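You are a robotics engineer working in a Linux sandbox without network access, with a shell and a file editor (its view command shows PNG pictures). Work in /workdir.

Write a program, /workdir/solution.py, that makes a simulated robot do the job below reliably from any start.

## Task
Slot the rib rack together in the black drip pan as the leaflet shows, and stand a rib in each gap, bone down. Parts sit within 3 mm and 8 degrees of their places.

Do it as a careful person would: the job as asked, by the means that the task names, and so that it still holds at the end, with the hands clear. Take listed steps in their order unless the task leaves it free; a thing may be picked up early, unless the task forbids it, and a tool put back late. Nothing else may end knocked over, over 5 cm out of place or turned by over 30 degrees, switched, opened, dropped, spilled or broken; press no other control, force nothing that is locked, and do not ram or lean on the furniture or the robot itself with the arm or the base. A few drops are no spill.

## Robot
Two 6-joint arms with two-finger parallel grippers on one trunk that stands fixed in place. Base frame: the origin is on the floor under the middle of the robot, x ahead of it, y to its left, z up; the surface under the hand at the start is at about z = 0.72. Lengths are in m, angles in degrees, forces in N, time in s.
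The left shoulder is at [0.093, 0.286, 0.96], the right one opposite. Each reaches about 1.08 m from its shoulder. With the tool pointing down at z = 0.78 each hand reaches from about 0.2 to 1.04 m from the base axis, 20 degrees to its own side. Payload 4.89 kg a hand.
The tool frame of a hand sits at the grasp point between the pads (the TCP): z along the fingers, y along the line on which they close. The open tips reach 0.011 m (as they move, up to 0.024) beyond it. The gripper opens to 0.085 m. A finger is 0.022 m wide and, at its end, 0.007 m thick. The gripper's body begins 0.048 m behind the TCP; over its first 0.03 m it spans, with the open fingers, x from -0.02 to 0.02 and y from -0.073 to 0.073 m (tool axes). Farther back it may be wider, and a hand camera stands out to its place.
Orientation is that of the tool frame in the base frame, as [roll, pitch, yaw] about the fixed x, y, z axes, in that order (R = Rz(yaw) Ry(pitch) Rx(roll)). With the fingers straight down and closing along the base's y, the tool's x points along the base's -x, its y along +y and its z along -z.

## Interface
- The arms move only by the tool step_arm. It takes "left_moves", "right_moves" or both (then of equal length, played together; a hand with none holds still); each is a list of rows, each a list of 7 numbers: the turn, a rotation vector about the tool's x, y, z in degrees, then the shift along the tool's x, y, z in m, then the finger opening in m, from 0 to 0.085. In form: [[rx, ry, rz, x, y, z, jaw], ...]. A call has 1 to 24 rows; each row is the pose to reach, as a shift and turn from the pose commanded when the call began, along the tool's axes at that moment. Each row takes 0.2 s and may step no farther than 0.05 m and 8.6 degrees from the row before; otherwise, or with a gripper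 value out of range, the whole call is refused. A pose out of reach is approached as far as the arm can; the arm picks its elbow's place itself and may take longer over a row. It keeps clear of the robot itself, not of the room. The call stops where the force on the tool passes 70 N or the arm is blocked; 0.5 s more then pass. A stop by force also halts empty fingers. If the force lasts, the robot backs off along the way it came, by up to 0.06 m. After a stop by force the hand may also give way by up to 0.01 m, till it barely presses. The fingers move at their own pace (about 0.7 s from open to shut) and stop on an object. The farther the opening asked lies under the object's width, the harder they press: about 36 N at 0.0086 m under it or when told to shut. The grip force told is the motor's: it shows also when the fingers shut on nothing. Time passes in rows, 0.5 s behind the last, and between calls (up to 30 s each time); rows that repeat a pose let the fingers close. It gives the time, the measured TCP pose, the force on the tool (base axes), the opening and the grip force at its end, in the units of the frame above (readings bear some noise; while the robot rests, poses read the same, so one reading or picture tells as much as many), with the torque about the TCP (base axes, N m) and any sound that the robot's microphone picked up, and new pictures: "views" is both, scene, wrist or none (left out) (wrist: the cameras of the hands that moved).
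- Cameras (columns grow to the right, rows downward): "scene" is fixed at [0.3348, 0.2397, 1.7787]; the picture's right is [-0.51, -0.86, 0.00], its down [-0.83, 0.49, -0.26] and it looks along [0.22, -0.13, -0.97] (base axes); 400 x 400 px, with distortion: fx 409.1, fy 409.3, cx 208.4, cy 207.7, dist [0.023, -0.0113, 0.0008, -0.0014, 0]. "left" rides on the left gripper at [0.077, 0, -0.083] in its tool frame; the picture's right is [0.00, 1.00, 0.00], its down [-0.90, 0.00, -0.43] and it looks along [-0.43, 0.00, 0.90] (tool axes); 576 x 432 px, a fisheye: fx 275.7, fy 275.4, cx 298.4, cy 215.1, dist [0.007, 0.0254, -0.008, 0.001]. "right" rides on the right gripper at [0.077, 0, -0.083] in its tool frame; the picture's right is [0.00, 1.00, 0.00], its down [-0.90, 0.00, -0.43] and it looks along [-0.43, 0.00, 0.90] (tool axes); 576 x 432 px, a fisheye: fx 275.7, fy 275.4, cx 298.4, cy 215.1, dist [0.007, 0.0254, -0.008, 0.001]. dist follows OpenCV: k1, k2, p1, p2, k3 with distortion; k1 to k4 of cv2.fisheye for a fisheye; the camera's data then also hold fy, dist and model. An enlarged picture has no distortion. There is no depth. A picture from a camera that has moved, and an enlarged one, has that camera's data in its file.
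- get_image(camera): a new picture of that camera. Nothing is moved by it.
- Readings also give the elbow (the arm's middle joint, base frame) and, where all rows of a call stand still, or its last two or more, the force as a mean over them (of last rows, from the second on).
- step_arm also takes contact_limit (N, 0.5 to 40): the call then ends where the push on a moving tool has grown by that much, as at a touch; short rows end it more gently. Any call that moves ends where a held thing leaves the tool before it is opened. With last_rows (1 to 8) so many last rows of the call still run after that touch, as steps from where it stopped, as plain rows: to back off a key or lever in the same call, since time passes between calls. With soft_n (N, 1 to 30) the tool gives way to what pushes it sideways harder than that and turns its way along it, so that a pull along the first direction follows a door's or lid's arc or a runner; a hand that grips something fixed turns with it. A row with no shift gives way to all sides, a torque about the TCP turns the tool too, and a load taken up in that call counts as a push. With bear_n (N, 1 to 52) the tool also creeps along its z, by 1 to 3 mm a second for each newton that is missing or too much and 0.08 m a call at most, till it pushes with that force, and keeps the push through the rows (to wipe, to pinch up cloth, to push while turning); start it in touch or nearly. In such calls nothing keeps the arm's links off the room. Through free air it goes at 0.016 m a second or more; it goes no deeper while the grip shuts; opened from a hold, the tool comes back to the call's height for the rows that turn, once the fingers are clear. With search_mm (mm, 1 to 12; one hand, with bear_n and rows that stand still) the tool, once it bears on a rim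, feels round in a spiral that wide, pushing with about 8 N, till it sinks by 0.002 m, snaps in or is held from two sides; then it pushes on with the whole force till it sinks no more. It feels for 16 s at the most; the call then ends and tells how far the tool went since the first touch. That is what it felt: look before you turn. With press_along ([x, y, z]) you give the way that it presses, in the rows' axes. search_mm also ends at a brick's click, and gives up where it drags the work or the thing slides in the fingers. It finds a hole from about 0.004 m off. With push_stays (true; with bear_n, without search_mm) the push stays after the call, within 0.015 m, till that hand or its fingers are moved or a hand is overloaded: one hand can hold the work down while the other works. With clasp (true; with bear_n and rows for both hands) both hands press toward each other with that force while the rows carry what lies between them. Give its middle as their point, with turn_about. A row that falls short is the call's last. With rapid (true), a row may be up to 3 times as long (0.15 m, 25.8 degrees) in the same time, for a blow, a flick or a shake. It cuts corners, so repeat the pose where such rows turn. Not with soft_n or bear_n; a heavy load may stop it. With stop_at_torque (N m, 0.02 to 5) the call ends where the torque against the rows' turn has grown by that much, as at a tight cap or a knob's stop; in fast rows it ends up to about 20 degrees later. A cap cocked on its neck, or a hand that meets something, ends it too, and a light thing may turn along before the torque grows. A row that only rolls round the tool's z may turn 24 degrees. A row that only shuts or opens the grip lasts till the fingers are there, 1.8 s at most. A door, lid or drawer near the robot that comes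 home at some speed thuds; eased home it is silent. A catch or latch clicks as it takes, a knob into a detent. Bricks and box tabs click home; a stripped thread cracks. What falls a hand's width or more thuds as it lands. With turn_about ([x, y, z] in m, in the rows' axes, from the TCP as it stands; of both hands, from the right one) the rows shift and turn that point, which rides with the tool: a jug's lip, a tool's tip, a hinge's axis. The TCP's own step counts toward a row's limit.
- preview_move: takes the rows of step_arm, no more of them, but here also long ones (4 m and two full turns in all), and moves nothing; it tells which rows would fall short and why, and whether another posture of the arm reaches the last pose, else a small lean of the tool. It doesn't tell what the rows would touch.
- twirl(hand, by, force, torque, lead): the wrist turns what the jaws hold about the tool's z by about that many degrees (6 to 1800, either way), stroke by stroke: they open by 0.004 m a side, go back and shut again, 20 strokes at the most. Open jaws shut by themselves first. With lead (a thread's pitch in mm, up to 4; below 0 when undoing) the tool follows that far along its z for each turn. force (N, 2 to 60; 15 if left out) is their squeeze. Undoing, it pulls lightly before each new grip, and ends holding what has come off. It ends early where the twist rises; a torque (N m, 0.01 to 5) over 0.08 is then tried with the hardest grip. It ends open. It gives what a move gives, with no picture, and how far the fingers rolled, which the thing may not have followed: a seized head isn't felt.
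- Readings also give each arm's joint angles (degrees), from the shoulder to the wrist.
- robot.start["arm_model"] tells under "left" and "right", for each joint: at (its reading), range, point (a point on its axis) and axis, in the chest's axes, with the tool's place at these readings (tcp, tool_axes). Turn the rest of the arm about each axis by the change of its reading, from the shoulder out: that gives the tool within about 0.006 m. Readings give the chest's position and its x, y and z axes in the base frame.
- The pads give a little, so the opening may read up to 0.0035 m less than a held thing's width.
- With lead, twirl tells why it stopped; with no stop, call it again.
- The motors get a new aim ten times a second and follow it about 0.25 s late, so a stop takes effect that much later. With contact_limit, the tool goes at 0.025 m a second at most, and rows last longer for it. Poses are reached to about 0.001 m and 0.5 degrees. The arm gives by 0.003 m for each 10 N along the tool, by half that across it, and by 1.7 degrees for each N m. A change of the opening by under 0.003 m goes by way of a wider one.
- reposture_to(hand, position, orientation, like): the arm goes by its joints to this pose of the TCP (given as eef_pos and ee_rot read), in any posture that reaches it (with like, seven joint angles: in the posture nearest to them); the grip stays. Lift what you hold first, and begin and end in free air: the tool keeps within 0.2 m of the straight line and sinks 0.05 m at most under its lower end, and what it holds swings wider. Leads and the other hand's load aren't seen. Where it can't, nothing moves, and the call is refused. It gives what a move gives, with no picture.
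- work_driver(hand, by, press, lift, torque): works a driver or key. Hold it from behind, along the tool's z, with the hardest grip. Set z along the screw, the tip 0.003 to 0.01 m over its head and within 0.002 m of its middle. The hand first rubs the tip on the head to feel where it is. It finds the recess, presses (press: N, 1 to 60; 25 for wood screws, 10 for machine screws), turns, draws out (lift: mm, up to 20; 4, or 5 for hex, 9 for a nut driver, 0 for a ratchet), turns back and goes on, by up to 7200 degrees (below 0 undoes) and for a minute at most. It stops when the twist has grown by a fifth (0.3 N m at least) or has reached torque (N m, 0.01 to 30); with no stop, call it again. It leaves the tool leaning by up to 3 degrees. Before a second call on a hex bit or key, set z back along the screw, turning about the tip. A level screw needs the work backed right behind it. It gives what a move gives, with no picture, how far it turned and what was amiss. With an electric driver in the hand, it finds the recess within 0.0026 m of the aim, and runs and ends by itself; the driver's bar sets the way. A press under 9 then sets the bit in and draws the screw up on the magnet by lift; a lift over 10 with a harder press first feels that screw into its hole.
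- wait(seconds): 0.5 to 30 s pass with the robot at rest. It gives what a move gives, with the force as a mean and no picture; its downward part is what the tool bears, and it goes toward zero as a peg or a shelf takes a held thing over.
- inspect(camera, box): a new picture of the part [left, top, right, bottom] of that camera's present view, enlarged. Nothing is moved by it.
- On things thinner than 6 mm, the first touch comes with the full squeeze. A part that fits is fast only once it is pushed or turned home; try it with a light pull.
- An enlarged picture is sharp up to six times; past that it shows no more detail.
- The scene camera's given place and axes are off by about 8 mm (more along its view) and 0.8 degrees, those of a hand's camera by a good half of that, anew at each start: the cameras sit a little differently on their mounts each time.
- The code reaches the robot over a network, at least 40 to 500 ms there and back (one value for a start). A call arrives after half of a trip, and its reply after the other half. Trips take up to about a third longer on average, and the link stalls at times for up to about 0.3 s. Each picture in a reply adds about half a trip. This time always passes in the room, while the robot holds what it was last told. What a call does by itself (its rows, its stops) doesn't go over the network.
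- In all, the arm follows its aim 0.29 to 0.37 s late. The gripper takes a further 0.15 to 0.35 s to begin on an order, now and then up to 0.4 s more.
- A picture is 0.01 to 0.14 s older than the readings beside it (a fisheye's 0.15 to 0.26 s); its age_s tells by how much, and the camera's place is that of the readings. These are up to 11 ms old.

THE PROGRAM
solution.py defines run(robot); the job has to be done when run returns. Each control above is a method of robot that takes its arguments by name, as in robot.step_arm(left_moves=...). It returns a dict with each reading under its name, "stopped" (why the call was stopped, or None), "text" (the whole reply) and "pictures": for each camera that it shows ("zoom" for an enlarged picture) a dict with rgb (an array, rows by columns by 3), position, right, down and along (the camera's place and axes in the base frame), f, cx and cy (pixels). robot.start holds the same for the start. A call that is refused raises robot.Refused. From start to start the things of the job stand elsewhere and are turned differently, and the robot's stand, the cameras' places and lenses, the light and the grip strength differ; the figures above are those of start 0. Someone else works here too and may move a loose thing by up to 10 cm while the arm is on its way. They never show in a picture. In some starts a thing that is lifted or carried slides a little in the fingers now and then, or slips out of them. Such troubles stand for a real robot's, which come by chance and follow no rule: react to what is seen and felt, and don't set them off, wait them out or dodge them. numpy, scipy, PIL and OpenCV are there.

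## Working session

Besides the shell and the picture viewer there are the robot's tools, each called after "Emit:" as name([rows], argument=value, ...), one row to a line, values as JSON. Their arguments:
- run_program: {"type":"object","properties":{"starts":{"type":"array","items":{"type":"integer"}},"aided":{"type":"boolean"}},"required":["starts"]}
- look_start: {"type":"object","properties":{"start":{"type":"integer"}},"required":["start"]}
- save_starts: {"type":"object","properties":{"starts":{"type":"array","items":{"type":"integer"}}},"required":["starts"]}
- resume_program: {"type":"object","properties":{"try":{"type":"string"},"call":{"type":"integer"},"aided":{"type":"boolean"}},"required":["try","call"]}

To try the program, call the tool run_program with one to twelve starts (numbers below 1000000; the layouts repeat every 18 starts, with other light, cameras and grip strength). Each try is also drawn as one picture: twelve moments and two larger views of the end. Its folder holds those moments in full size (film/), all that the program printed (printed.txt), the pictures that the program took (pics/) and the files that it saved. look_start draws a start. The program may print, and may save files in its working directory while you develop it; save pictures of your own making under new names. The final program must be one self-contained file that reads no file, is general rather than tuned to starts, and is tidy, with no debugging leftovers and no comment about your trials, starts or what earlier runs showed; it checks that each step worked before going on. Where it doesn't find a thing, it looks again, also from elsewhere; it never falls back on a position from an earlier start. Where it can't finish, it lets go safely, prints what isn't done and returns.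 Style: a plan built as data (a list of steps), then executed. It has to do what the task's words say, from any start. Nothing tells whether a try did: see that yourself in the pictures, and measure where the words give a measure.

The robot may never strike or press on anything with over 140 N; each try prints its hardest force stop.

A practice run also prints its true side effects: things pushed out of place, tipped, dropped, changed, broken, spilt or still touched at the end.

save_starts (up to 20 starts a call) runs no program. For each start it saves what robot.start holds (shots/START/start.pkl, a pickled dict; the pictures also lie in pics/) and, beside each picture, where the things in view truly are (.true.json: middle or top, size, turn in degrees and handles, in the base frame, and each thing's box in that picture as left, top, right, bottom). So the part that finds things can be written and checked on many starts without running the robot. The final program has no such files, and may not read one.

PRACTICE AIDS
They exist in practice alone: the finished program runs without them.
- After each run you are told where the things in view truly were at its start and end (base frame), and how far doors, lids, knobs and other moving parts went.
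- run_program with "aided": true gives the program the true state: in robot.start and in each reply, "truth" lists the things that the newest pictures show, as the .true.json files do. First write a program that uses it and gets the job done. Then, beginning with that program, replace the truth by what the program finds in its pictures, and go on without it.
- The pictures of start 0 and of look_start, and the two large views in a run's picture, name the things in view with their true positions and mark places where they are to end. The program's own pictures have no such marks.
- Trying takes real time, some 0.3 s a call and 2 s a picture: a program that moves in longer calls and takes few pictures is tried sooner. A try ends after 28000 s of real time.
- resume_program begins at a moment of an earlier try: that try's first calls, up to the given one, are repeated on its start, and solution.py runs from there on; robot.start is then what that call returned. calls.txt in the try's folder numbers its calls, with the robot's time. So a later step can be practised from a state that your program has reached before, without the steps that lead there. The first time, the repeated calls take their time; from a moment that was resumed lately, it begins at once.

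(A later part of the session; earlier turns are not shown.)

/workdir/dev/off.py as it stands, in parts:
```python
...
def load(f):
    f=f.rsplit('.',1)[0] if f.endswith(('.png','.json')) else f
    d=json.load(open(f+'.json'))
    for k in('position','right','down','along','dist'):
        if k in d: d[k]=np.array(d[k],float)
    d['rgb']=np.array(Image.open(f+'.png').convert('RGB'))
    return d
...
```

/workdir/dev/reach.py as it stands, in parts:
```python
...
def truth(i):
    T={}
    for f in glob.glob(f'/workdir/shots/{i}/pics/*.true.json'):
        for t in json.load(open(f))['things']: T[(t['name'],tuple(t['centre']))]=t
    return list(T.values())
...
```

```bash
cd /workdir && cat dev/a2.py dev/ev.py
```

```text
import numpy as np, cv2, pickle, time
from scipy.spatial.transform import Rotation as Rot
def Rz(a): return Rot.from_euler('z',a,degrees=True).as_matrix()
def Ry(a): return Rot.from_euler('y',a,degrees=True).as_matrix()
def Rx(a): return Rot.from_euler('x',a,degrees=True).as_matrix()
DOWN=np.diag([-1.,1,-1]); Z=np.array([0,0,1.])
def down(yaw=0,pitch=0,roll=0): return Rz(yaw)@Rx(roll)@DOWN@Ry(-pitch)
def kin(side,p,R):
    s=1 if side=='left' else -1
    B=np.array([0.06,0.42*s,0.96]); W=p-0.242*R[:,2]; d=W-B
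    r=np.hypot(d[0],d[1]); a=np.arctan2(d[1],d[0])+s*np.arcsin(0.134/r)
    n=s*np.array([-np.sin(a),np.cos(a),0]); e=s*np.cross(R[:,2],n); e/=np.linalg.norm(e)
    W2=W-0.1*e
    return W2+0.147*n,np.linalg.norm(W2+0.134*n-B)
class W: pass
def clear(side,p,R):
    c,rho=kin(side,p,R); c=c-W.pan0
    dx=-0.23-c[0]; dy=0.452-c[1]
    return (np.hypot(max(dx,0),max(dy,0)) if max(dx,dy)>0 else max(dx,dy))-0.045, rho
class Arm:
    def __init__(s,robot,side): s.r=robot; s.side=side; s.jaw=0.085; s.held=None
    @property
    def p(s): return np.array(W.last[s.side+'_eef_pos'])
    @property
    def R(s): return Rot.from_euler('xyz',W.last[s.side+'_ee_rot'],degrees=True).as_matrix()
    def call(s,rows,**kw):
        o=s.r.step_arm(**{s.side+'_moves':[list(map(float,r)) for r in rows]},**kw); W.last=o
        for l in o['text'].split('\n'):
            if 'leant' in l or 'sound' in l or 'left the' in l or 'short' in l: print('  !!',o['clock'],l)
        if o['stopped'] and 'as much as' not in o['stopped']: print('  !! STOP',o['clock'],o['stopped'])
        note(o,s); W.log.append((o['clock'],s.side,o[s.side+'_eef_pos'],o[s.side+'_ee_rot'],o[s.side+'_width'],o[s.side+'_force'],o['stopped'],o['truth']))
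        return o
    def go(s,p=None,R=None,jaw=None,step=0.04,turn=7.0,**kw):
        p=s.p if p is None else np.array(p,float); R=s.R if R is None else R
        if jaw is not None: s.jaw=jaw
        while True:
            dp=s.R.T@(p-s.p); rv=Rot.from_matrix(s.R.T@R).as_rotvec(degrees=True)
            n=int(max(1,np.ceil(np.linalg.norm(dp)/step),np.ceil(np.linalg.norm(rv)/turn))); m=min(n,24)
            o=s.call([[*(rv*k/n),*(dp*k/n),s.jaw] for k in range(1,m+1)],**kw)
            if o['stopped'] or m==n: return o
    def exact(s,p,R,**kw):
        return s.go(p,R,**kw); es=[]
        for i in range(3):
            e=np.linalg.norm(s.p-p); a=Rot.from_matrix(s.R.T@R).magnitude()*57.3; es.append((round(e*1e3,1),round(a,2)))
            if e<0.0003 and a<0.15 or o['stopped']: break
            o=s.go(p,R)
        if len(es)>2: print('   exact',es)
        return o
    def grip(s,jaw,**kw):
        s.jaw=jaw; return s.call([[0,0,0,0,0,0,jaw]],**kw)
    def travel(s,p,R,**kw):
        p=np.array(p)
        def ok(a,Ra,b,Rb):
            rv=Rot.from_matrix(Ra.T@Rb).as_rotvec()
            c=[clear(s.side,a+(b-a)*t,Ra@Rot.from_rotvec(rv*t).as_matrix())[0] for t in np.linspace(0,1,15)]
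            return min(c)>=min(c[0],c[-1],0.015)-0.002
        for vias in ([],[(p-[0.01,0.15,0],R)],[(s.p-[0.01,0.15,0],s.R)],[(s.p-[0.01,0.15,0],s.R),(p-[0.01,0.15,0],R)]):
            w=[(s.p,s.R)]+vias+[(p,R)]
            if all(ok(*a,*b) for a,b in zip(w,w[1:])): break
        for v in vias: s.go(*v)
        return s.go(p,R,**kw)
def note(o,arm=None):
    for t in o['truth']:
        if 'size' not in t: continue
        c=np.array(t['centre']); same=[x for x in W.things if x['name']==t['name']]
        if arm is not None and arm.held is not None and arm.held['name']==t['name'] and np.linalg.norm(c-arm.p-arm.R@arm.rel)<0.025:
            rel=arm.R.T@(c-arm.p)
            if np.linalg.norm(rel-arm.rel)>0.0017 or abs(t['tilt']-arm.held['tilt'])>1: print('  SLID',o['clock'],t['name'],np.round(rel*1000,1),np.round(arm.rel*1000,1),t['tilt'],t['yaw'],'w',o[arm.side+'_width']); arm.rel=rel
            arm.held.update(t); continue
        n={'long slotted rail':2,'divider plate':5,'rubbed beef rib':4}.get(t['name'],1)
        d=[np.linalg.norm(c-x['centre']) for x in same]
        if not same or (min(d)>0.004 and len(same)<n): W.things.append(dict(t)); continue
        if min(d)>0.004:
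            seen=[np.array(q['centre']) for q in o['truth'] if q['name']==t['name']]
            d=[e+(1 if min(np.linalg.norm(k-x['centre']) for k in seen)<0.003 else 0) for e,x in zip(d,same)]
        x=same[int(np.argmin(d))]
        if min(d)>0.0025: print('  MOVED',o['clock'],t['name'],x['centre'],x['yaw'],'->',t['centre'],t['yaw'],t['tilt'],t['foot_top_z'])
        x.update(t)
def get(n): return [x for x in W.things if x['name']==n]
def wrap(a,m=180): return (a+m/2)%m-m/2
class Lost(Exception): pass
def run(robot):
    try: run2(robot)
    except Lost: pass
    finally: pickle.dump(W.log,open('log.pkl','wb'))
def run2(robot):
    W.last=robot.start; W.things=[]; W.log=[]; note(robot.start); W.pan0=np.array([0.76,1,0])
    A={k:Arm(robot,k) for k in('left','right')}; L=A['left']; R=A['right']
    PARK={'left':[0.45,0.33,1.08],'right':[0.5,-0.45,1.05]}
    R.go([0.65,-0.3,1.05],views='both'); L.go([0.6,0.1,1.08],views='both')
    pan=get('black drip pan')[0]; W.pan0=np.array(pan['centre'])*[1,1,0]
    R.go([0.8,pan['centre'][1]-0.25,1.05],views='wrist'); R.go(PARK['right'])
    L.go([0.66,pan['centre'][1]+0.2,1.0],views='wrist')
    st=get('grooved plate stand')[0]
    def use(side):
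        o='left' if side=='right' else 'right'
        if np.linalg.norm(A[o].p-PARK[o])>0.02: A[o].travel(PARK[o],DOWN)
        return A[side]
    def panpt(a,b,z): 
        y=pan['yaw']+90; return np.array([*pan['centre'][:2],z])+Rz(y)@[a,b,0],y
    def move(x,target,z0,zt,turn,opts,jaw,depth):
        best=None
        for pitch,off in opts:
            for side in (('left','right') if W.pan0[1]>-0.15 and 'rib' not in x['name'] else ('right','left')):
                yaw=wrap(x['yaw']); p=np.array([*x['centre'][:2],z0])+Rz(yaw)@[off,0,0]
                q,ty=panpt(*target,zt)
                for tn in turn:
                    c,r=clear(side,p,down(yaw,pitch)); c2,r2=clear(side,q+Rz(ty+tn)@[off,0,0],down(ty+tn,pitch))
                    if best is None and c>0.003 and max(r,r2)<0.8: best=side,pitch,off,tn
        if best is None: return False
        side,pitch,off,tn=best; a=use(side); print(W.last['clock'],x['name'],x['centre'],best)
        for k in range(4):
            c0=list(x['centre']); yaw=wrap(x['yaw']); p=np.array([*x['centre'][:2],x['foot_top_z'][1]+z0-opts_top[x['name']]])+Rz(yaw)@[off,0,0]; Rg=down(yaw,pitch)
            a.jaw=jaw; a.travel(p+0.12*Z,Rg); a.exact(p+0.04*Z,Rg)
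            if np.linalg.norm(np.array(c0)-x['centre'])<0.0025: break
        a.go(p,Rg,step=0.02)
        if np.linalg.norm(np.array(c0)-x['centre'])>0.0025: print('   LATE MOVE')
        o=a.grip(0 if jaw<0.03 else 0.025)
        print('   grip',o[side+'_width'],o[side+'_grasp_force'],o[side+'_force'],o[side+'_torque'])
        a.held=x; a.rel=a.R.T@(x['centre']-a.p); rel0=a.rel.copy()
        a.go(p+0.02*Z,Rg,step=0.01); a.go(p+0.12*Z,Rg)
        for k in range(2):
            q,ty=panpt(*target,zt); Rt=down(ty+tn,pitch); q=q+Rz(ty+tn)@[off,0,0]
            if np.linalg.norm(rel0-a.rel)>0.001: q=q-Rt@(a.rel-rel0)
            if k==0: a.travel(q+0.1*Z,Rt)
            a.exact(q+(depth+0.006)*Z,Rt)
        if W.last[side+'_width']<0.001 or (jaw>0.03 and W.last[side+'_width']<0.028): print('LOST'); a.held=None; a.go(a.p+0.15*Z,views='both'); raise Lost()
        o=a.go(q-0.001*Z,Rt,step=0.003,contact_limit=8)
        print('   put',np.round((a.p-q)*1000,1),o[side+'_force'],o[side+'_torque'],bool(o['stopped']))
        a.held=None; x['centre']=list(a.p+a.R@a.rel); a.grip(min(jaw,0.043)); a.go(a.p+0.12*Z)
        print('   now',x['centre'],x['yaw'],x['tilt'],x['foot_top_z'],'pan',pan['centre'],pan['yaw'],'stand',st['centre'],st['yaw'])
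        return True
    opts_top={'long slotted rail':0.764,'divider plate':0.792,'rubbed beef rib':0.776}
    loc=lambda x:Rz(st['yaw']+90).T@(np.array(x['centre'])-st['centre'])
    for x,t in zip(sorted(get('long slotted rail'),key=lambda x:loc(x)[1]),(0.035,-0.035)):
        if not move(x,(t,0),0.770,0.766,(-90,),[(0,0),(15,0)],0.016,0.022): print('no way')
    ds=sorted(get('divider plate'),key=lambda x:loc(x)[1]+loc(x)[0]*0.1)
    opts=[(0,0),(15,0),(30,0),(40,0),(40,-0.015),(45,-0.02),(45,-0.03)]
    for x,t in zip(ds,(0.11,0.055,0,-0.055,-0.11)):
        for k in range(2):
            if move(x,(0,t),0.794,0.796,(0,),opts,0.016,0.03): break
            a=use('left'); yaw=st['yaw']+90; u=Rz(yaw)[:,0]; Rp=down(yaw-90,-28); print(W.last['clock'],'slide',x['centre'])
            tip=np.array([*x['centre'][:2],0.757])+u*0.082; p=tip-Rp[:,2]*0.0235
            a.jaw=0; a.travel(p+0.12*Z,Rp); a.exact(p+0.04*Z,Rp); o=a.go(p,Rp,contact_limit=6,step=0.005); print('   down',clear('left',p,Rp),o['stopped'])
            o=a.go(p-u*(loc(x)[0]+0.10+0.012),Rp,contact_limit=6); print('   pushed',o['stopped'],o['left_force'])
            a.go(a.p+u*0.005); a.go(a.p+0.12*Z)
    L.travel(PARK['left'],DOWN); R.go([0.72,pan['centre'][1]-0.2,1.1],DOWN,jaw=0.085,views='both')
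    for x,t in zip(get('rubbed beef rib'),(0.0825,0.0275,-0.0275,-0.0825)):
        if not move(x,(0,t),0.781,0.817,(0,),[(0,0),(15,0),(30,0)],0.055,0.035): print('no way')
    R.go(R.p+0.1*Z,views='both')
import sys,glob,re
for d in sorted(glob.glob(f'runs/{sys.argv[1]}_*')):
    print('==',d)
    for l in open(d+'/printed.txt'):
        l=re.sub(r'np.float64\((-?[\d.]{1,6})[\de-]*\)',r'\1',l.rstrip())
        if any(k in l for k in ('SLID','LOST','LATE','leant','STOP','sound','no way')) or ('MOVED' in l and (lambda m: abs(m[0][0]-m[1][0])+abs(m[0][1]-m[1][1])>0.006)([eval(x) for x in re.findall(r'\[.*?\]',l)[:2]]) and 'divider' not in l): print(l[:170])
```

```bash
cd /workdir && python3 dev/ev.py 011; nproc; free -g; python3 -c "import cv2,scipy,numpy;print(cv2.__version__,scipy.__version__,numpy.__version__)"; cat dev/mont.py; ls shots/0 shots/0/pics; cat shots/0/pics/000_left.json
```

```text
== runs/011_start18
== runs/011_start19
  SLID 78.5 divider plate [ 9.6 -0.4 39.3] [ 8.3  0.5 32.3] 2 0.0 w 0.0027
  SLID 283.9 rubbed beef rib [ 0.2  0.6 35.1] [-0.4 -0.1 32.4] 0 0.0 w 0.038
== runs/011_start20
  SLID 31.0 long slotted rail [-0.9 -0.4 23.4] [-0.3 -0.2 23.3] 4 -90.0 w 0.0028
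  MOVED 351.3 rubbed beef rib [0.866, -0.304, 0.769] -95.0 -> [0.834, -0.3, 0.752] -85.0 53 [0.721, 0.783]
  !! STOP 352.4 stopped in row 1 (right hand): the held thing left the tool; the commanded pose is now the measured one
  MOVED 352.4 rubbed beef rib [0.834, -0.3, 0.752] -85.0 -> [0.815, -0.301, 0.743] -85.0 90 [0.724, 0.762]
LOST
== runs/011_start23
  SLID 48.9 long slotted rail [-1.1  0.  23.1] [-0.9  0.1 23.2] 4 -90.0 w 0.0028
  SLID 92.1 divider plate [24.  -0.  25.1] [23.4 -0.7 25.8] 2 0.0 w 0.0033
  SLID 112.3 divider plate [ 9.6  0.3 29.8] [ 9.4  0.4 31.5] 4 0.0 w 0.003
  SLID 173.8 rubbed beef rib [-0.2 -0.5 37.7] [-0.3  0.2 30.6] 0 0.0 w 0.0381
no way
== runs/011_start24
  SLID 54.4 long slotted rail [-1.6 -0.3 24.8] [-1.5  0.2 24. ] 4 -90.0 w 0.0027
  MOVED 299.5 rubbed beef rib [0.944, -0.115, 0.746] 68.0 -> [0.953, -0.079, 0.746] 68.0 0 [0.72, 0.772]
  MOVED 301.1 rubbed beef rib [0.953, -0.079, 0.746] 68.0 -> [0.961, -0.042, 0.746] 68.0 0 [0.72, 0.772]
  SLID 309.4 rubbed beef rib [ 5.4 -0.5 63.9] [ 4.8  0.2 71. ] 0 68.0 w 0.0252
  SLID 310.6 rubbed beef rib [ 8.8 -1.  72.8] [ 5.4 -0.5 63.9] 0 68.0 w 0.0252
LOST
== runs/011_start25
  SLID 34.4 long slotted rail [-0.6  0.2 24.1] [-0.8  0.3 24.4] 3 -90.0 w 0.0028
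== runs/011_start26
== runs/011_start28
  SLID 28.0 long slotted rail [-1.8 -0.1 23.5] [-0.6 -0.6 23.9] 3 -90.0 w 0.0031
  SLID 191.8 divider plate [19.5 -0.5 33.1] [18.6 -0.4 28.4] 4 -3.0 w 0.0026
  MOVED 238.6 rubbed beef rib [0.923, -0.029, 0.746] -106.0 -> [0.93, -0.005, 0.746] -106.0 0 [0.72, 0.772]
  MOVED 240.0 rubbed beef rib [0.93, -0.005, 0.746] -106.0 -> [0.944, 0.037, 0.746] -106.0 0 [0.72, 0.772]
== runs/011_start29
== runs/011_start31
  !! 13.2 the left forearm leant on something, up to 52 N
  !! 15.3 the left forearm leant on something, up to 74 N
  !! STOP 15.3 stopped in row 3 (left hand): the arm was blocked (forearm on something outside); the commanded pose is now the measured one
  SLID 103.9 divider plate [17.5 -0.4 31.5] [17.   0.4 28.9] 2 0.0 w 0.0029
  !! STOP 229.7 stopped in row 13 (right hand): the held thing left the tool; the commanded pose is now the measured one
  MOVED 229.7 rubbed beef rib [0.684, -0.405, 0.87] -91.0 -> [0.705, -0.126, 0.786] 180.0 0 [0.76, 0.812]
LOST
== runs/011_start32
  SLID 80.3 divider plate [-0.9 -0.3 39. ] [-0.7  0.5 34.6] 0 0.0 w 0.0028
  SLID 104.9 divider plate [12.8 -0.3 39. ] [ 9.7 -0.4 34.9] 0 0.0 w 0.0026
== runs/011_start33
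  SLID 49.5 long slotted rail [ 0.9 -0.3 22.9] [ 0.6  0.  23.1] 4 -90.0 w 0.0027
2
               total        used        free      shared  buff/cache   available
Mem:               3           0           3           0           0           3
Swap:              0           0           0
4.12.0 1.16.1 2.3.5
import sys
from PIL import Image
out=sys.argv[1]; cols=int(sys.argv[2]); fs=sys.argv[3:]
ims=[]
for f in fs:
    rot=f.endswith(':r')
    im=Image.open(f[:-2] if rot else f).convert('RGB')
    ims.append(im.rotate(180) if rot else im)
w=max(i.width for i in ims); h=max(i.height for i in ims)
W=Image.new('RGB',(w*cols,h*((len(ims)+cols-1)//cols)))
for k,i in enumerate(ims): W.paste(i,((k%cols)*w,(k//cols)*h))
W.save(out)
shots/0:
pics
start.pkl

shots/0/pics:
000_left.json
000_left.png
000_left.true.json
000_right.json
000_right.png
000_right.true.json
000_scene.json
000_scene.png
000_scene.true.json
{"position": [0.4815, 0.4035, 1.0931], "right": [-0.0019, 1.0, -0.0012], "down": [0.9022, 0.0022, 0.4314], "along": [0.4314, -0.0002, -0.9022], "f": 275.7, "cx": 298.4, "cy": 215.1, "fy": 275.4, "dist": [0.007, 0.0254, -0.008, 0.001], "model": "fisheye", "age_s": 0.223}
```

View /workdir/start0/pics/000_scene.png

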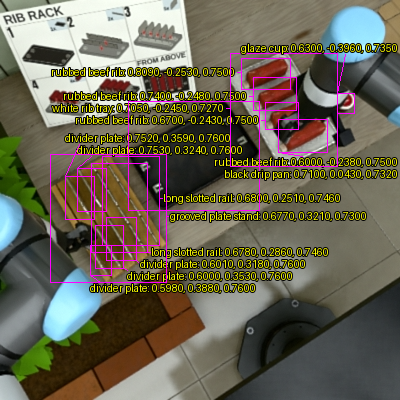

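```bash
cd /workdir && ls runs/008_start0/pics | head -100 | tr '\n' ' '; echo; ls runs/004_start0/pics runs/005_start9/pics | tr '\n' ' '; cat dev/reach.py; cat runs/008_start0/calls.txt | head -20
```

```text
000_left.json 000_left.png 000_right.json 000_right.png 000_scene.json 000_scene.png 001_right.json 001_right.png 001_scene.json 001_scene.png 002_left.json 002_left.png 002_scene.json 002_scene.png 003_right.json 003_right.png 005_left.json 005_left.png 007_left.json 007_left.png 008_left.json 008_left.png 019_left.json 019_left.png 020_left.json 020_left.png 021_left.json 021_left.png 022_left.json 022_left.png 024_left.json 024_left.png 036_left.json 036_left.png 037_left.json 037_left.png 039_left.json 039_left.png 049_left.json 049_left.png 050_left.json 050_left.png 052_left.json 052_left.png 053_left.json 053_left.png 055_left.json 055_left.png 067_left.json 067_left.png 068_left.json 068_left.png 070_left.json 070_left.png 080_left.json 080_left.png 082_left.json 082_left.png 083_left.json 083_left.png 084_left.json 084_left.png 085_left.json 085_left.png 099_left.json 099_left.png 102_right.json 102_right.png 103_right.json 103_right.png 114_right.json 114_right.png 115_right.json 115_right.png 116_right.json 116_right.png 117_right.json 117_right.png 119_right.json 119_right.png 132_right.json 132_right.png 134_left.json 134_left.png 135_left.json 135_left.png 145_left.json 145_left.png 147_left.json 147_left.png 148_left.json 148_left.png 150_left.json 150_left.png 151_left.json 151_left.png 164_left.json 164_left.png 165_left.json 165_left.png 
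runs/004_start0/pics: 000_left.json 000_left.png 000_right.json 000_right.png 000_scene.json 000_scene.png 002_left.json 002_left.png 003_zoom.json 003_zoom.png 004_zoom.json 004_zoom.png 007_left.json 007_left.png 008_zoom.json 008_zoom.png 009_zoom.json 009_zoom.png 010_left.json 010_left.png 012_zoom.json 012_zoom.png 013_zoom.json 013_zoom.png 015_left.json 015_left.png 016_left.json 016_left.png 018_left.json 018_left.png 019_left.json 019_left.png 020_left.json 020_left.png 021_left.json 021_left.png 023_left.json 023_left.png 024_right.json 024_right.png 026_zoom.json 026_zoom.png 027_zoom.json 027_zoom.png 028_zoom.json 028_zoom.png 029_zoom.json 029_zoom.png 030_zoom.json 030_zoom.png 031_zoom.json 031_zoom.png 038_left.json 038_left.png 039_left.json 039_left.png 041_left.json 041_left.png 042_left.json 042_left.png 043_left.json 043_left.png 045_zoom.json 045_zoom.png 046_zoom.json 046_zoom.png 047_zoom.json 047_zoom.png 048_zoom.json 048_zoom.png 049_left.json 049_left.png 050_zoom.json 050_zoom.png  runs/005_start9/pics: 000_left.json 000_left.png 000_right.json 000_right.png 000_scene.json 000_scene.png 006_right.json 006_right.png 006_scene.json 006_scene.png from off import *
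import glob
def kin(side,p,R):
    s=1 if side=='left' else -1
    B=np.array([0.06,0.42*s,0.96]); W=p-0.242*R[:,2]; d=W-B
    r=np.hypot(d[0],d[1]); a=np.arctan2(d[1],d[0])+s*np.arcsin(0.134/r)
    n=s*np.array([-np.sin(a),np.cos(a),0]); e=s*np.cross(R[:,2],n); e/=np.linalg.norm(e)
    W2=W-0.1*e; W1=W2+0.127*n
    rho=np.linalg.norm(W2+0.134*n-B)
    return W1,n,rho
def clear(W1,n,pan):
    c=W1+0.02*n-pan
    dx=-0.235-c[0]; dy=0.445+max(0,-c[0]-0.02)*0.1-c[1]
    d=np.hypot(max(dx,0),max(dy,0)) if max(dx,dy)>0 else max(dx,dy)
    return d-0.045
def truth(i):
    T={}
    for f in glob.glob(f'/workdir/shots/{i}/pics/*.true.json'):
        for t in json.load(open(f))['things']: T[(t['name'],tuple(t['centre']))]=t
    return list(T.values())
if __name__=='__main__':
  print(kin('left',np.array([0.5575,0.4036,1.0107]),DOWN),kin('right',np.array([0.5467,-0.1238,1.0115]),DOWN))
  for i in range(18):
    T=truth(i); get=lambda n:[t for t in T if t['name']==n]
    pan=np.array(get('black drip pan')[0]['centre']) if get('black drip pan') else np.array([0.76,-0.007,0.732]); pan[2]=0
    if not get('grooved plate stand'): print(i,'no stand'); continue
    st=get('grooved plate stand')[0]; yaw=st['yaw']+90; c=np.array(st['centre']); u=Rz(yaw)[:,0]; v=Rz(yaw)[:,1]
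    line=f'{i:2d} pan {pan[:2]} st {np.round(c-pan,3)[:2]} {yaw:3.0f} | '
    for nm,(a,b) in dict(r2=(0,-0.035),n3=(-0.076,0),f3=(0.076,0),n4=(-0.076,0.035),f4=(0.076,0.035),n5=(-0.076,0.07)).items():
        res={}
        for side in('left','right'):
            for pitch in (0,15,30,45,55):
                p=c+a*u+b*v; p[2]=0.79
                W1,n,rho=kin(side,p,down(yaw,-pitch))
                if rho<0.81: res[side[0]+str(pitch)]=clear(W1,n,pan)
        ok=[k for k in res if res[k]>0.015]
        k=ok[0] if ok else max(res,key=res.get)
        line+=f'{nm}:{k}{"" if ok else "!!"}({res[k]*1000:.0f}) '
    line+='| reach L '+' '.join('%.2f'%kin('left',pan+np.array([0,-0.11,0.79]),down(0,-q))[2] for q in (0,30,45))+' rail %.2f'%kin('left',pan+np.array([0.035,0,0.77]),down(90,0))[2]
    print(line)
1 1.9 s step_arm
2 4.3 s step_arm
3 6.1 s step_arm
4 8.9 s step_arm
5 10.7 s step_arm
6 12.7 s step_arm
7 13.8 s step_arm
8 14.7 s step_arm
9 15.6 s step_arm
10 16.5 s step_arm
11 19.0 s step_arm
12 20.0 s step_arm
13 20.9 s step_arm
14 21.8 s step_arm
15 22.7 s step_arm
16 24.0 s step_arm
17 25.1 s step_arm
18 26.5 s step_arm
19 30.0 s step_arm
20 31.2 s step_arm
```

```bash
cd /workdir && P=runs/008_start0/pics; python3 dev/mont.py /tmp/m1.png 3 $P/002_left.png $P/005_left.png $P/008_left.png $P/019_left.png $P/022_left.png $P/053_left.png $P/068_left.png $P/115_right.png $P/003_right.png; ls $P | tail -80 | grep png | tr '\n' ' '
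```

```text
218_left.png 219_left.png 220_left.png 222_left.png 223_left.png 234_left.png 236_right.png 238_right.png 247_right.png 248_right.png 249_right.png 250_right.png 252_right.png 263_right.png 265_right.png 266_right.png 273_right.png 274_right.png 275_right.png 276_right.png 278_right.png 289_right.png 290_right.png 292_right.png 301_right.png 302_right.png 303_right.png 304_right.png 305_right.png 317_right.png 318_right.png 319_right.png 329_right.png 330_right.png 331_right.png 332_right.png 333_right.png 345_right.png 346_right.png 346_scene.png 
```

View /tmp/m1.png

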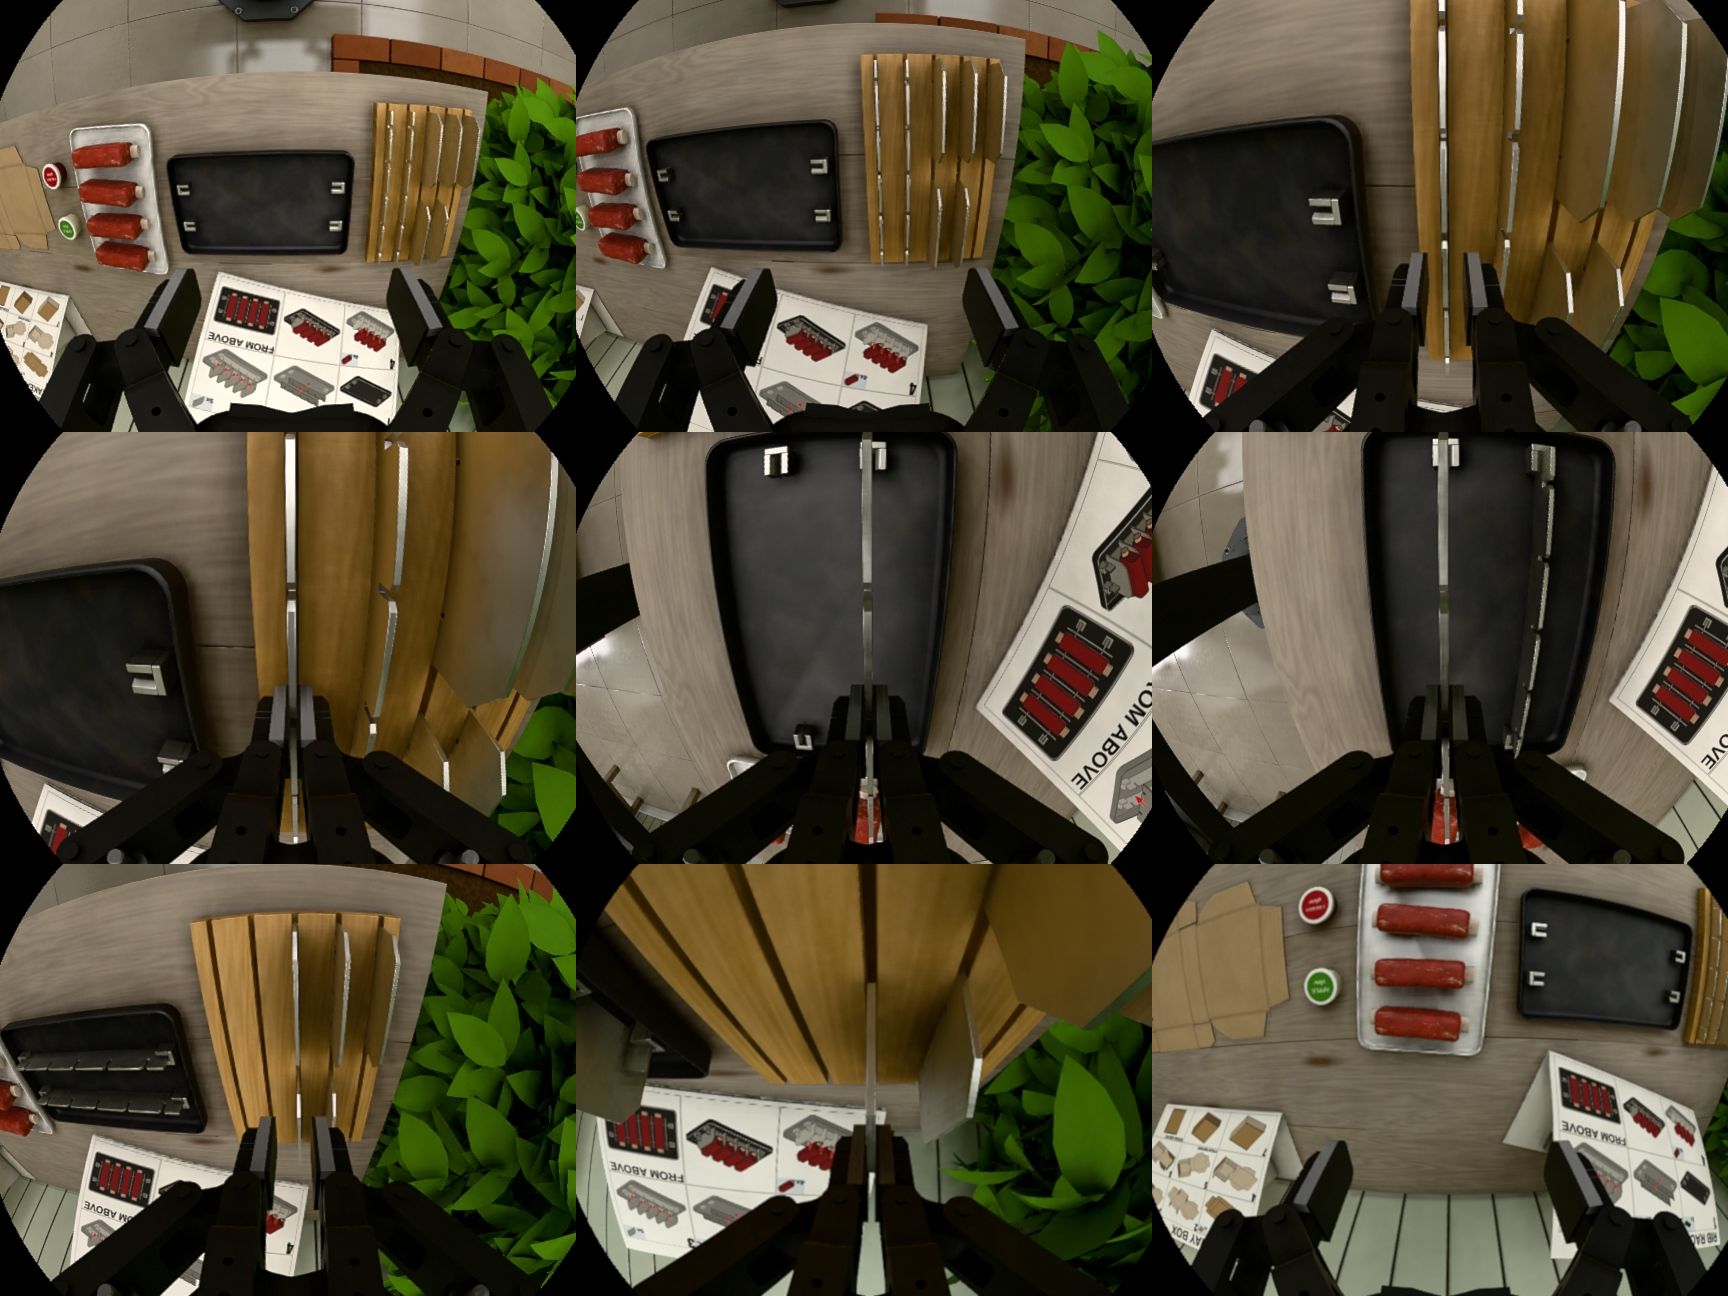

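```bash
cd /workdir && python3 - <<'E'
from PIL import Image
W=Image.new('RGB',(6*288,6*216))
for i in range(18):
    for k,s in enumerate(('right','left')):
        im=Image.open(f'shots/{i}/pics/000_{s}.png').resize((288,216),Image.LANCZOS)
        j=2*i+k; W.paste(im,((j%6)*288,(j//6)*216))
W.save('/tmp/m1.png')
E
python3 - <<'E'
import sys; sys.path.insert(0,'/workdir/dev')
import pickle,numpy as np
from reach import truth
for i in range(18):
    s=pickle.load(open(f'/workdir/shots/{i}/start.pkl','rb'))
    T=truth(i); g=lambda n:[t for t in T if t['name']==n]
    p=g('black drip pan'); st=g('grooved plate stand')
    print(i,np.round(s['left_eef_pos'],2),np.round(s['right_eef_pos'],2),'pan',p and p[0]['centre'][:2],'st',st and (st[0]['centre'][:2],st[0]['yaw']),'ribs',[(round(r['centre'][0],2),round(r['centre'][1],2),int(r['yaw'])) for r in g('rubbed beef rib')])
E
```

```text
0 [0.56 0.4  1.01] [ 0.55 -0.12  1.01] pan [0.71, 0.043] st ([0.677, 0.321], -88.0) ribs [(0.6, -0.24, -92), (0.67, -0.24, -97), (0.74, -0.25, -93), (0.81, -0.25, -96)]
1 [0.53 0.28 1.02] [ 0.58 -0.18  1.05] pan [0.76, -0.007] st ([0.749, 0.274], -82.0) ribs [(0.59, -0.13, -112), (0.68, -0.3, -93), (0.75, -0.3, -89), (0.95, -0.25, 82)]
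2 [0.48 0.29 1.06] [ 0.63 -0.22  1.01] pan [0.76, -0.007] st ([0.768, 0.279], -84.0) ribs [(0.57, -0.33, -85), (0.73, -0.29, -96), (0.95, -0.23, -90), (0.87, -0.3, -95)]
3 [0.52 0.2  1.03] [ 0.66 -0.29  0.97] pan [0.76, -0.057] st [] ribs [(0.62, -0.35, -87), (0.69, -0.35, -92), (0.76, -0.35, -88), (0.83, -0.35, -91)]
4 [0.56 0.24 1.06] [ 0.68 -0.32  0.98] pan [0.76, -0.057] st ([0.715, 0.223], -93.0) ribs [(0.6, -0.04, 85), (0.95, -0.28, 131), (0.78, -0.35, -87), (0.85, -0.35, -90)]
5 [0.65 0.24 1.  ] [ 0.4  -0.6   0.97] pan [0.76, -0.057] st ([0.753, 0.211], -89.0) ribs [(0.67, -0.34, -85), (1.0, -0.26, 125), (0.77, -0.35, -87), (0.84, -0.35, -90)]
6 [0.55 0.26 1.02] [ 0.63 -0.24  0.98] pan [0.76, -0.007] st ([0.731, 0.255], -88.0) ribs [(0.62, -0.29, -87), (0.69, -0.29, -92), (0.76, -0.29, -88), (0.94, -0.12, 68)]
7 [0.54 0.45 1.03] [ 0.55 -0.13  1.02] pan [0.76, 0.093] st ([0.712, 0.36], -89.0) ribs [(0.68, -0.2, -87), (0.75, -0.2, -92), (0.82, -0.2, -88), (0.91, -0.21, -85)]
8 [0.47 0.31 0.98] [ 0.71 -0.28  1.02] pan [] st ([0.71, 0.273], -90.0) ribs [(0.61, -0.29, -89), (0.68, -0.29, -94), (0.75, -0.3, -90), (0.92, -0.29, -100)]
9 [0.58 0.17 0.99] [ 0.61 -0.39  1.01] pan [0.76, -0.207] st ([0.719, 0.059], -88.0) ribs [(0.63, -0.5, -87), (0.59, -0.25, -76), (0.72, -0.48, -72), (0.95, -0.38, 96)]
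10 [0.64 0.43 0.97] [ 0.54 -0.14  1.01] pan [0.76, 0.043] st ([0.747, 0.319], -93.0) ribs [(0.65, -0.25, -88), (0.92, -0.03, -106), (0.79, -0.25, -89), (0.86, -0.25, -92)]
11 [0.52 0.21 0.96] [ 0.56 -0.24  1.02] pan [0.76, -0.107] st ([0.814, 0.16], -93.0) ribs [(0.62, -0.39, -89), (0.93, -0.17, -91), (0.72, -0.4, 59), (0.85, -0.41, 91)]
12 [0.66 0.32 1.01] [ 0.57 -0.18  1.03] pan [0.76, -0.007] st ([0.814, 0.277], -92.0) ribs [(0.65, -0.29, -88), (0.73, -0.29, 99), (0.94, -0.17, -2), (0.85, -0.29, -92)]
13 [0.53 0.19 0.96] [ 0.52 -0.31  0.99] pan [0.71, -0.107] st ([0.756, 0.172], -82.0) ribs [(0.61, -0.41, -87), (0.68, -0.4, -92), (0.75, -0.4, -88), (0.82, -0.4, -91)]
14 [0.48 0.29 0.99] [ 0.55 -0.12  1.01] pan [0.76, -0.007] st ([0.711, 0.271], -94.0) ribs [(0.63, -0.3, -88), (0.77, -0.3, 23), (0.93, 0.05, 73), (0.96, -0.28, 109)]
15 [0.69 0.37 1.04] [ 0.55 -0.08  1.  ] pan [0.71, 0.043] st ([0.704, 0.307], -90.0) ribs [(0.58, -0.23, -93), (0.65, -0.24, -98), (0.88, -0.04, -121), (0.75, -0.25, -49)]
16 [0.56 0.28 1.03] [ 0.69 -0.26  0.98] pan [0.76, -0.007] st ([0.798, 0.265], -85.0) ribs [(0.64, -0.29, -89), (0.71, -0.29, -94), (0.78, -0.29, -90), (0.99, -0.31, -107)]
17 [0.59 0.3  1.04] [ 0.54 -0.13  0.98] pan [0.76, -0.007] st ([0.72, 0.277], -93.0) ribs [(0.68, -0.32, -101), (0.91, -0.06, 101), (0.81, -0.3, -88), (0.86, -0.32, 95)]
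```

View /tmp/m1.png

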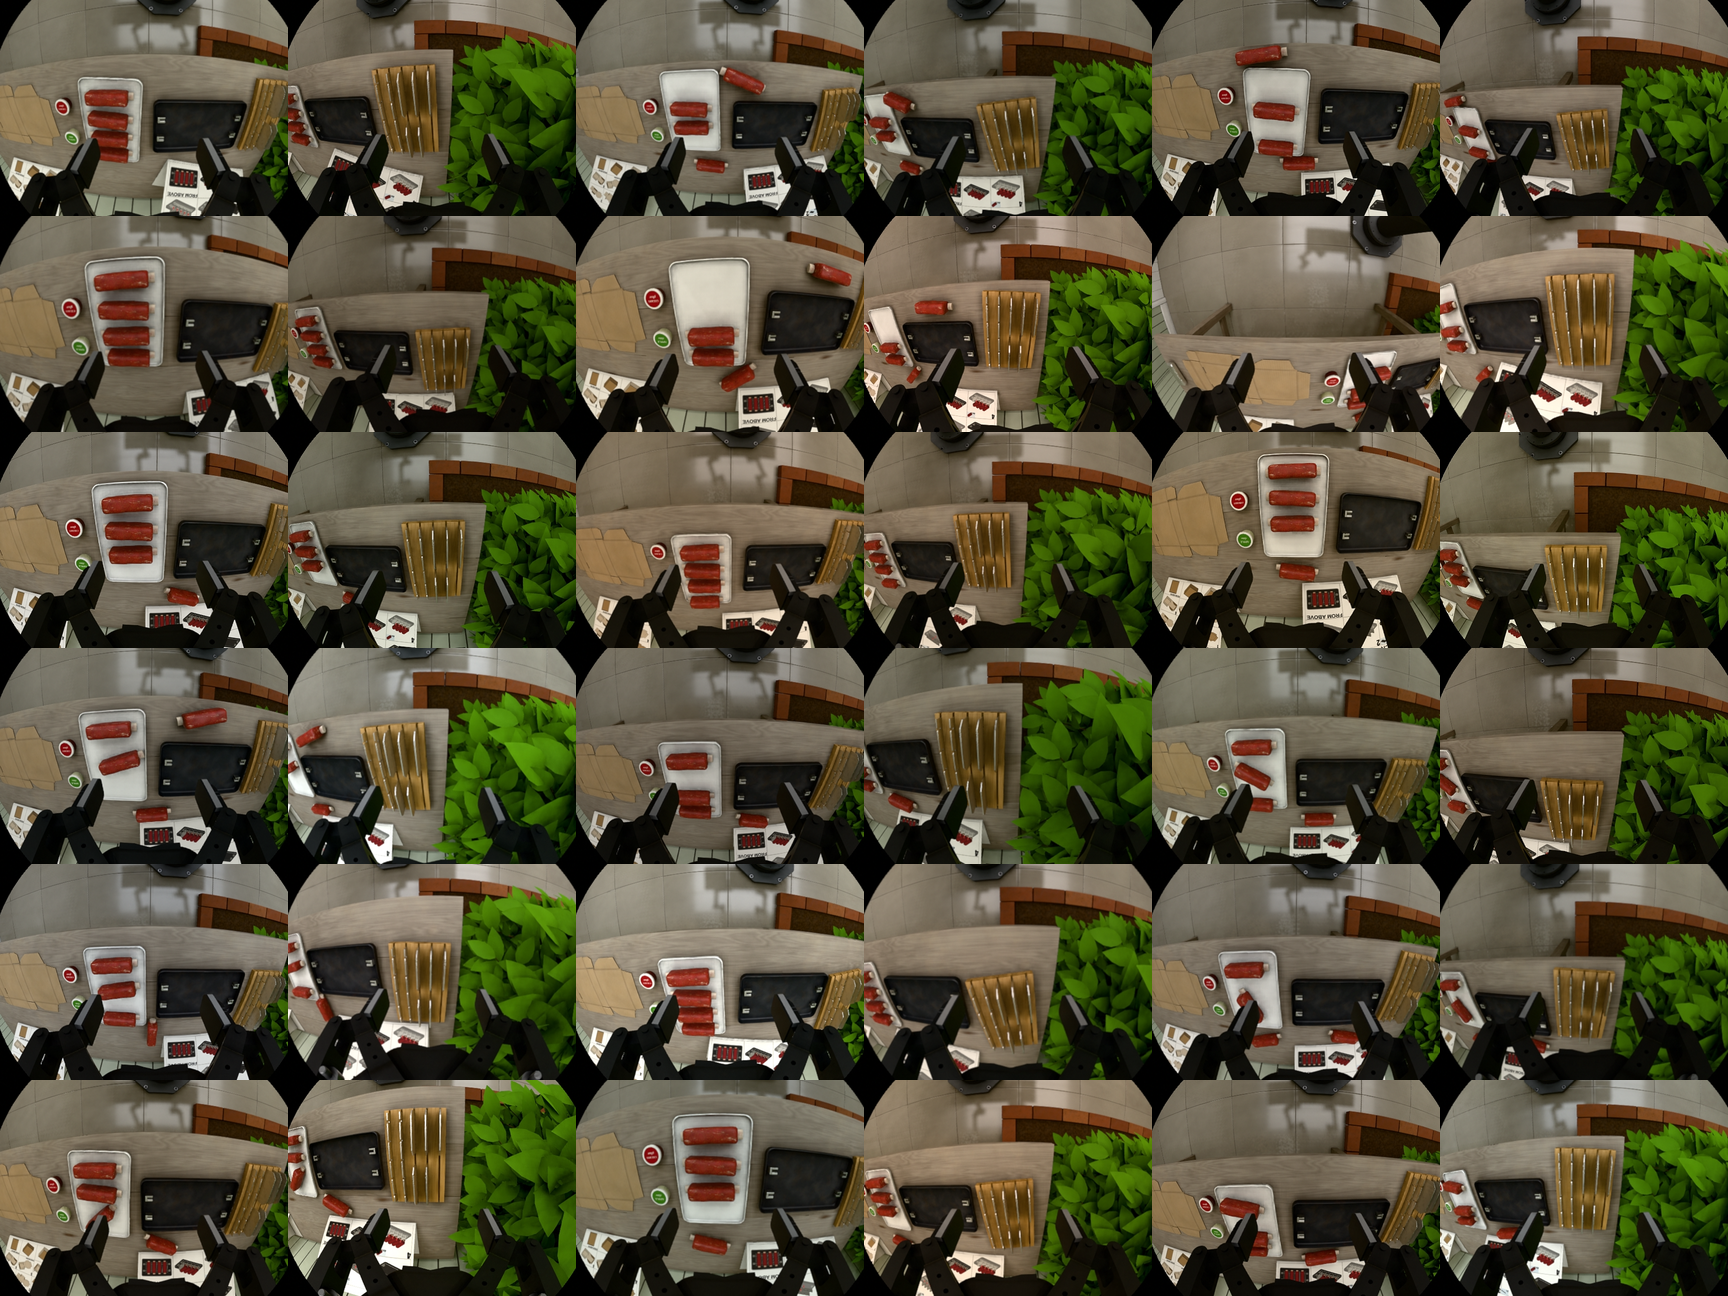

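```bash
cd /workdir && grep -h "commanded" runs/00*/printed.txt | cut -c1-330 | sort | uniq -c | sort -rn | head -6; python3 - <<'E'
import pickle,numpy as np,json
s=pickle.load(open('/workdir/shots/0/start.pkl','rb'))
print([k for k in s]); print({k:(type(v).__name__) for k,v in s['pictures']['left'].items()})
print(json.dumps(s['arm_model']['left'])[:1500])
print(open('/workdir/runs/004_start0/pics/003_zoom.json').read())
for t in json.load(open('/workdir/shots/0/pics/000_right.true.json'))['things']:
    if t['name'] not in('divider plate','rubbed beef rib','long slotted rail'): print({k:v for k,v in t.items() if k!='box'})
E
```

```text
      1 stopped in row 1 (left hand): the force on the tool changed by as much as was asked; the commanded pose now lies on the row's line, as far along as the tool got
['stopped', 'text', 'clock', 'left_eef_pos', 'left_ee_rot', 'left_force', 'left_torque', 'left_width', 'left_grasp_force', 'left_joint angles', 'left_elbow', 'right_eef_pos', 'right_ee_rot', 'right_force', 'right_torque', 'right_width', 'right_grasp_force', 'right_joint angles', 'right_elbow', 'chest position', 'chest axes', 'pictures', 'arm_model']
{'position': 'ndarray', 'right': 'ndarray', 'down': 'ndarray', 'along': 'ndarray', 'f': 'float', 'cx': 'float', 'cy': 'float', 'fy': 'float', 'dist': 'ndarray', 'model': 'str', 'age_s': 'float', 'rgb': 'ndarray'}
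{"at": [-13.71, 1.43, 0.0, 108.27, 109.69, 90.0, -13.71], "range": [[-170.0, 170.0], [-95.0, 112.0], [0.0, 0.0], [2.0, 164.0], [-66.0, 273.0], [-170.0, 170.0], [-175.0, 175.0]], "point": [[0.06, 0.42, 0.0], [0.0927, 0.2859, 0.0], [0.0927, 0.2859, 0.0], [0.0719, 0.4157, 0.4249], [0.4305, 0.5032, 0.2928], [0.4606, 0.3798, 0.2928], [0.5577, 0.4035, 0.1928]], "axis": [[0.0, 0.0, -1.0], [-0.237, 0.9715, 0.0], [0.0, 0.0, 0.0], [-0.237, 0.9715, 0.0], [0.237, -0.9715, 0.0], [0.9715, 0.237, 0.0], [0.0, 0.0, 1.0]], "slides": [false, false, false, false, false, false, false], "tcp": [0.5577, 0.4035, 0.0507], "tool_axes": [[-1.0, 0.0, 0.0], [0.0, 1.0, 0.0], [0.0, 0.0, -1.0]]}
{"position": [0.6951, 0.0575, 1.0725], "right": [-0.0053, 1.0, 0.0031], "down": [0.6381, 0.001, 0.7699], "along": [0.7699, 0.006, -0.6381], "f": 1385.9, "cx": 42.3, "cy": -125.9, "age_s": 0.226}
{'name': 'grooved plate stand', 'centre': [0.677, 0.321, 0.73], 'size': [0.174, 0.29, 0.021], 'yaw': -88.0, 'tilt': 0, 'foot_top_z': [0.72, 0.741]}
{'name': 'white rib tray', 'centre': [0.705, -0.245, 0.727], 'size': [0.19, 0.31, 0.014], 'yaw': -94.0, 'tilt': 0, 'foot_top_z': [0.72, 0.734]}
{'name': 'black drip pan', 'centre': [0.71, 0.043, 0.732], 'size': [0.31, 0.19, 0.024], 'yaw': -90.0, 'tilt': 0, 'foot_top_z': [0.72, 0.744]}
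{'name': 'glaze cup', 'centre': [0.63, -0.396, 0.735], 'size': [0.054, 0.054, 0.03], 'yaw': -90.0, 'tilt': 0, 'foot_top_z': [0.72, 0.75]}
{'name': 'slaw cup', 'centre': [0.75, -0.396, 0.735], 'size': [0.054, 0.054, 0.03], 'yaw': -90.0, 'tilt': 0, 'foot_top_z': [0.72, 0.75]}
```

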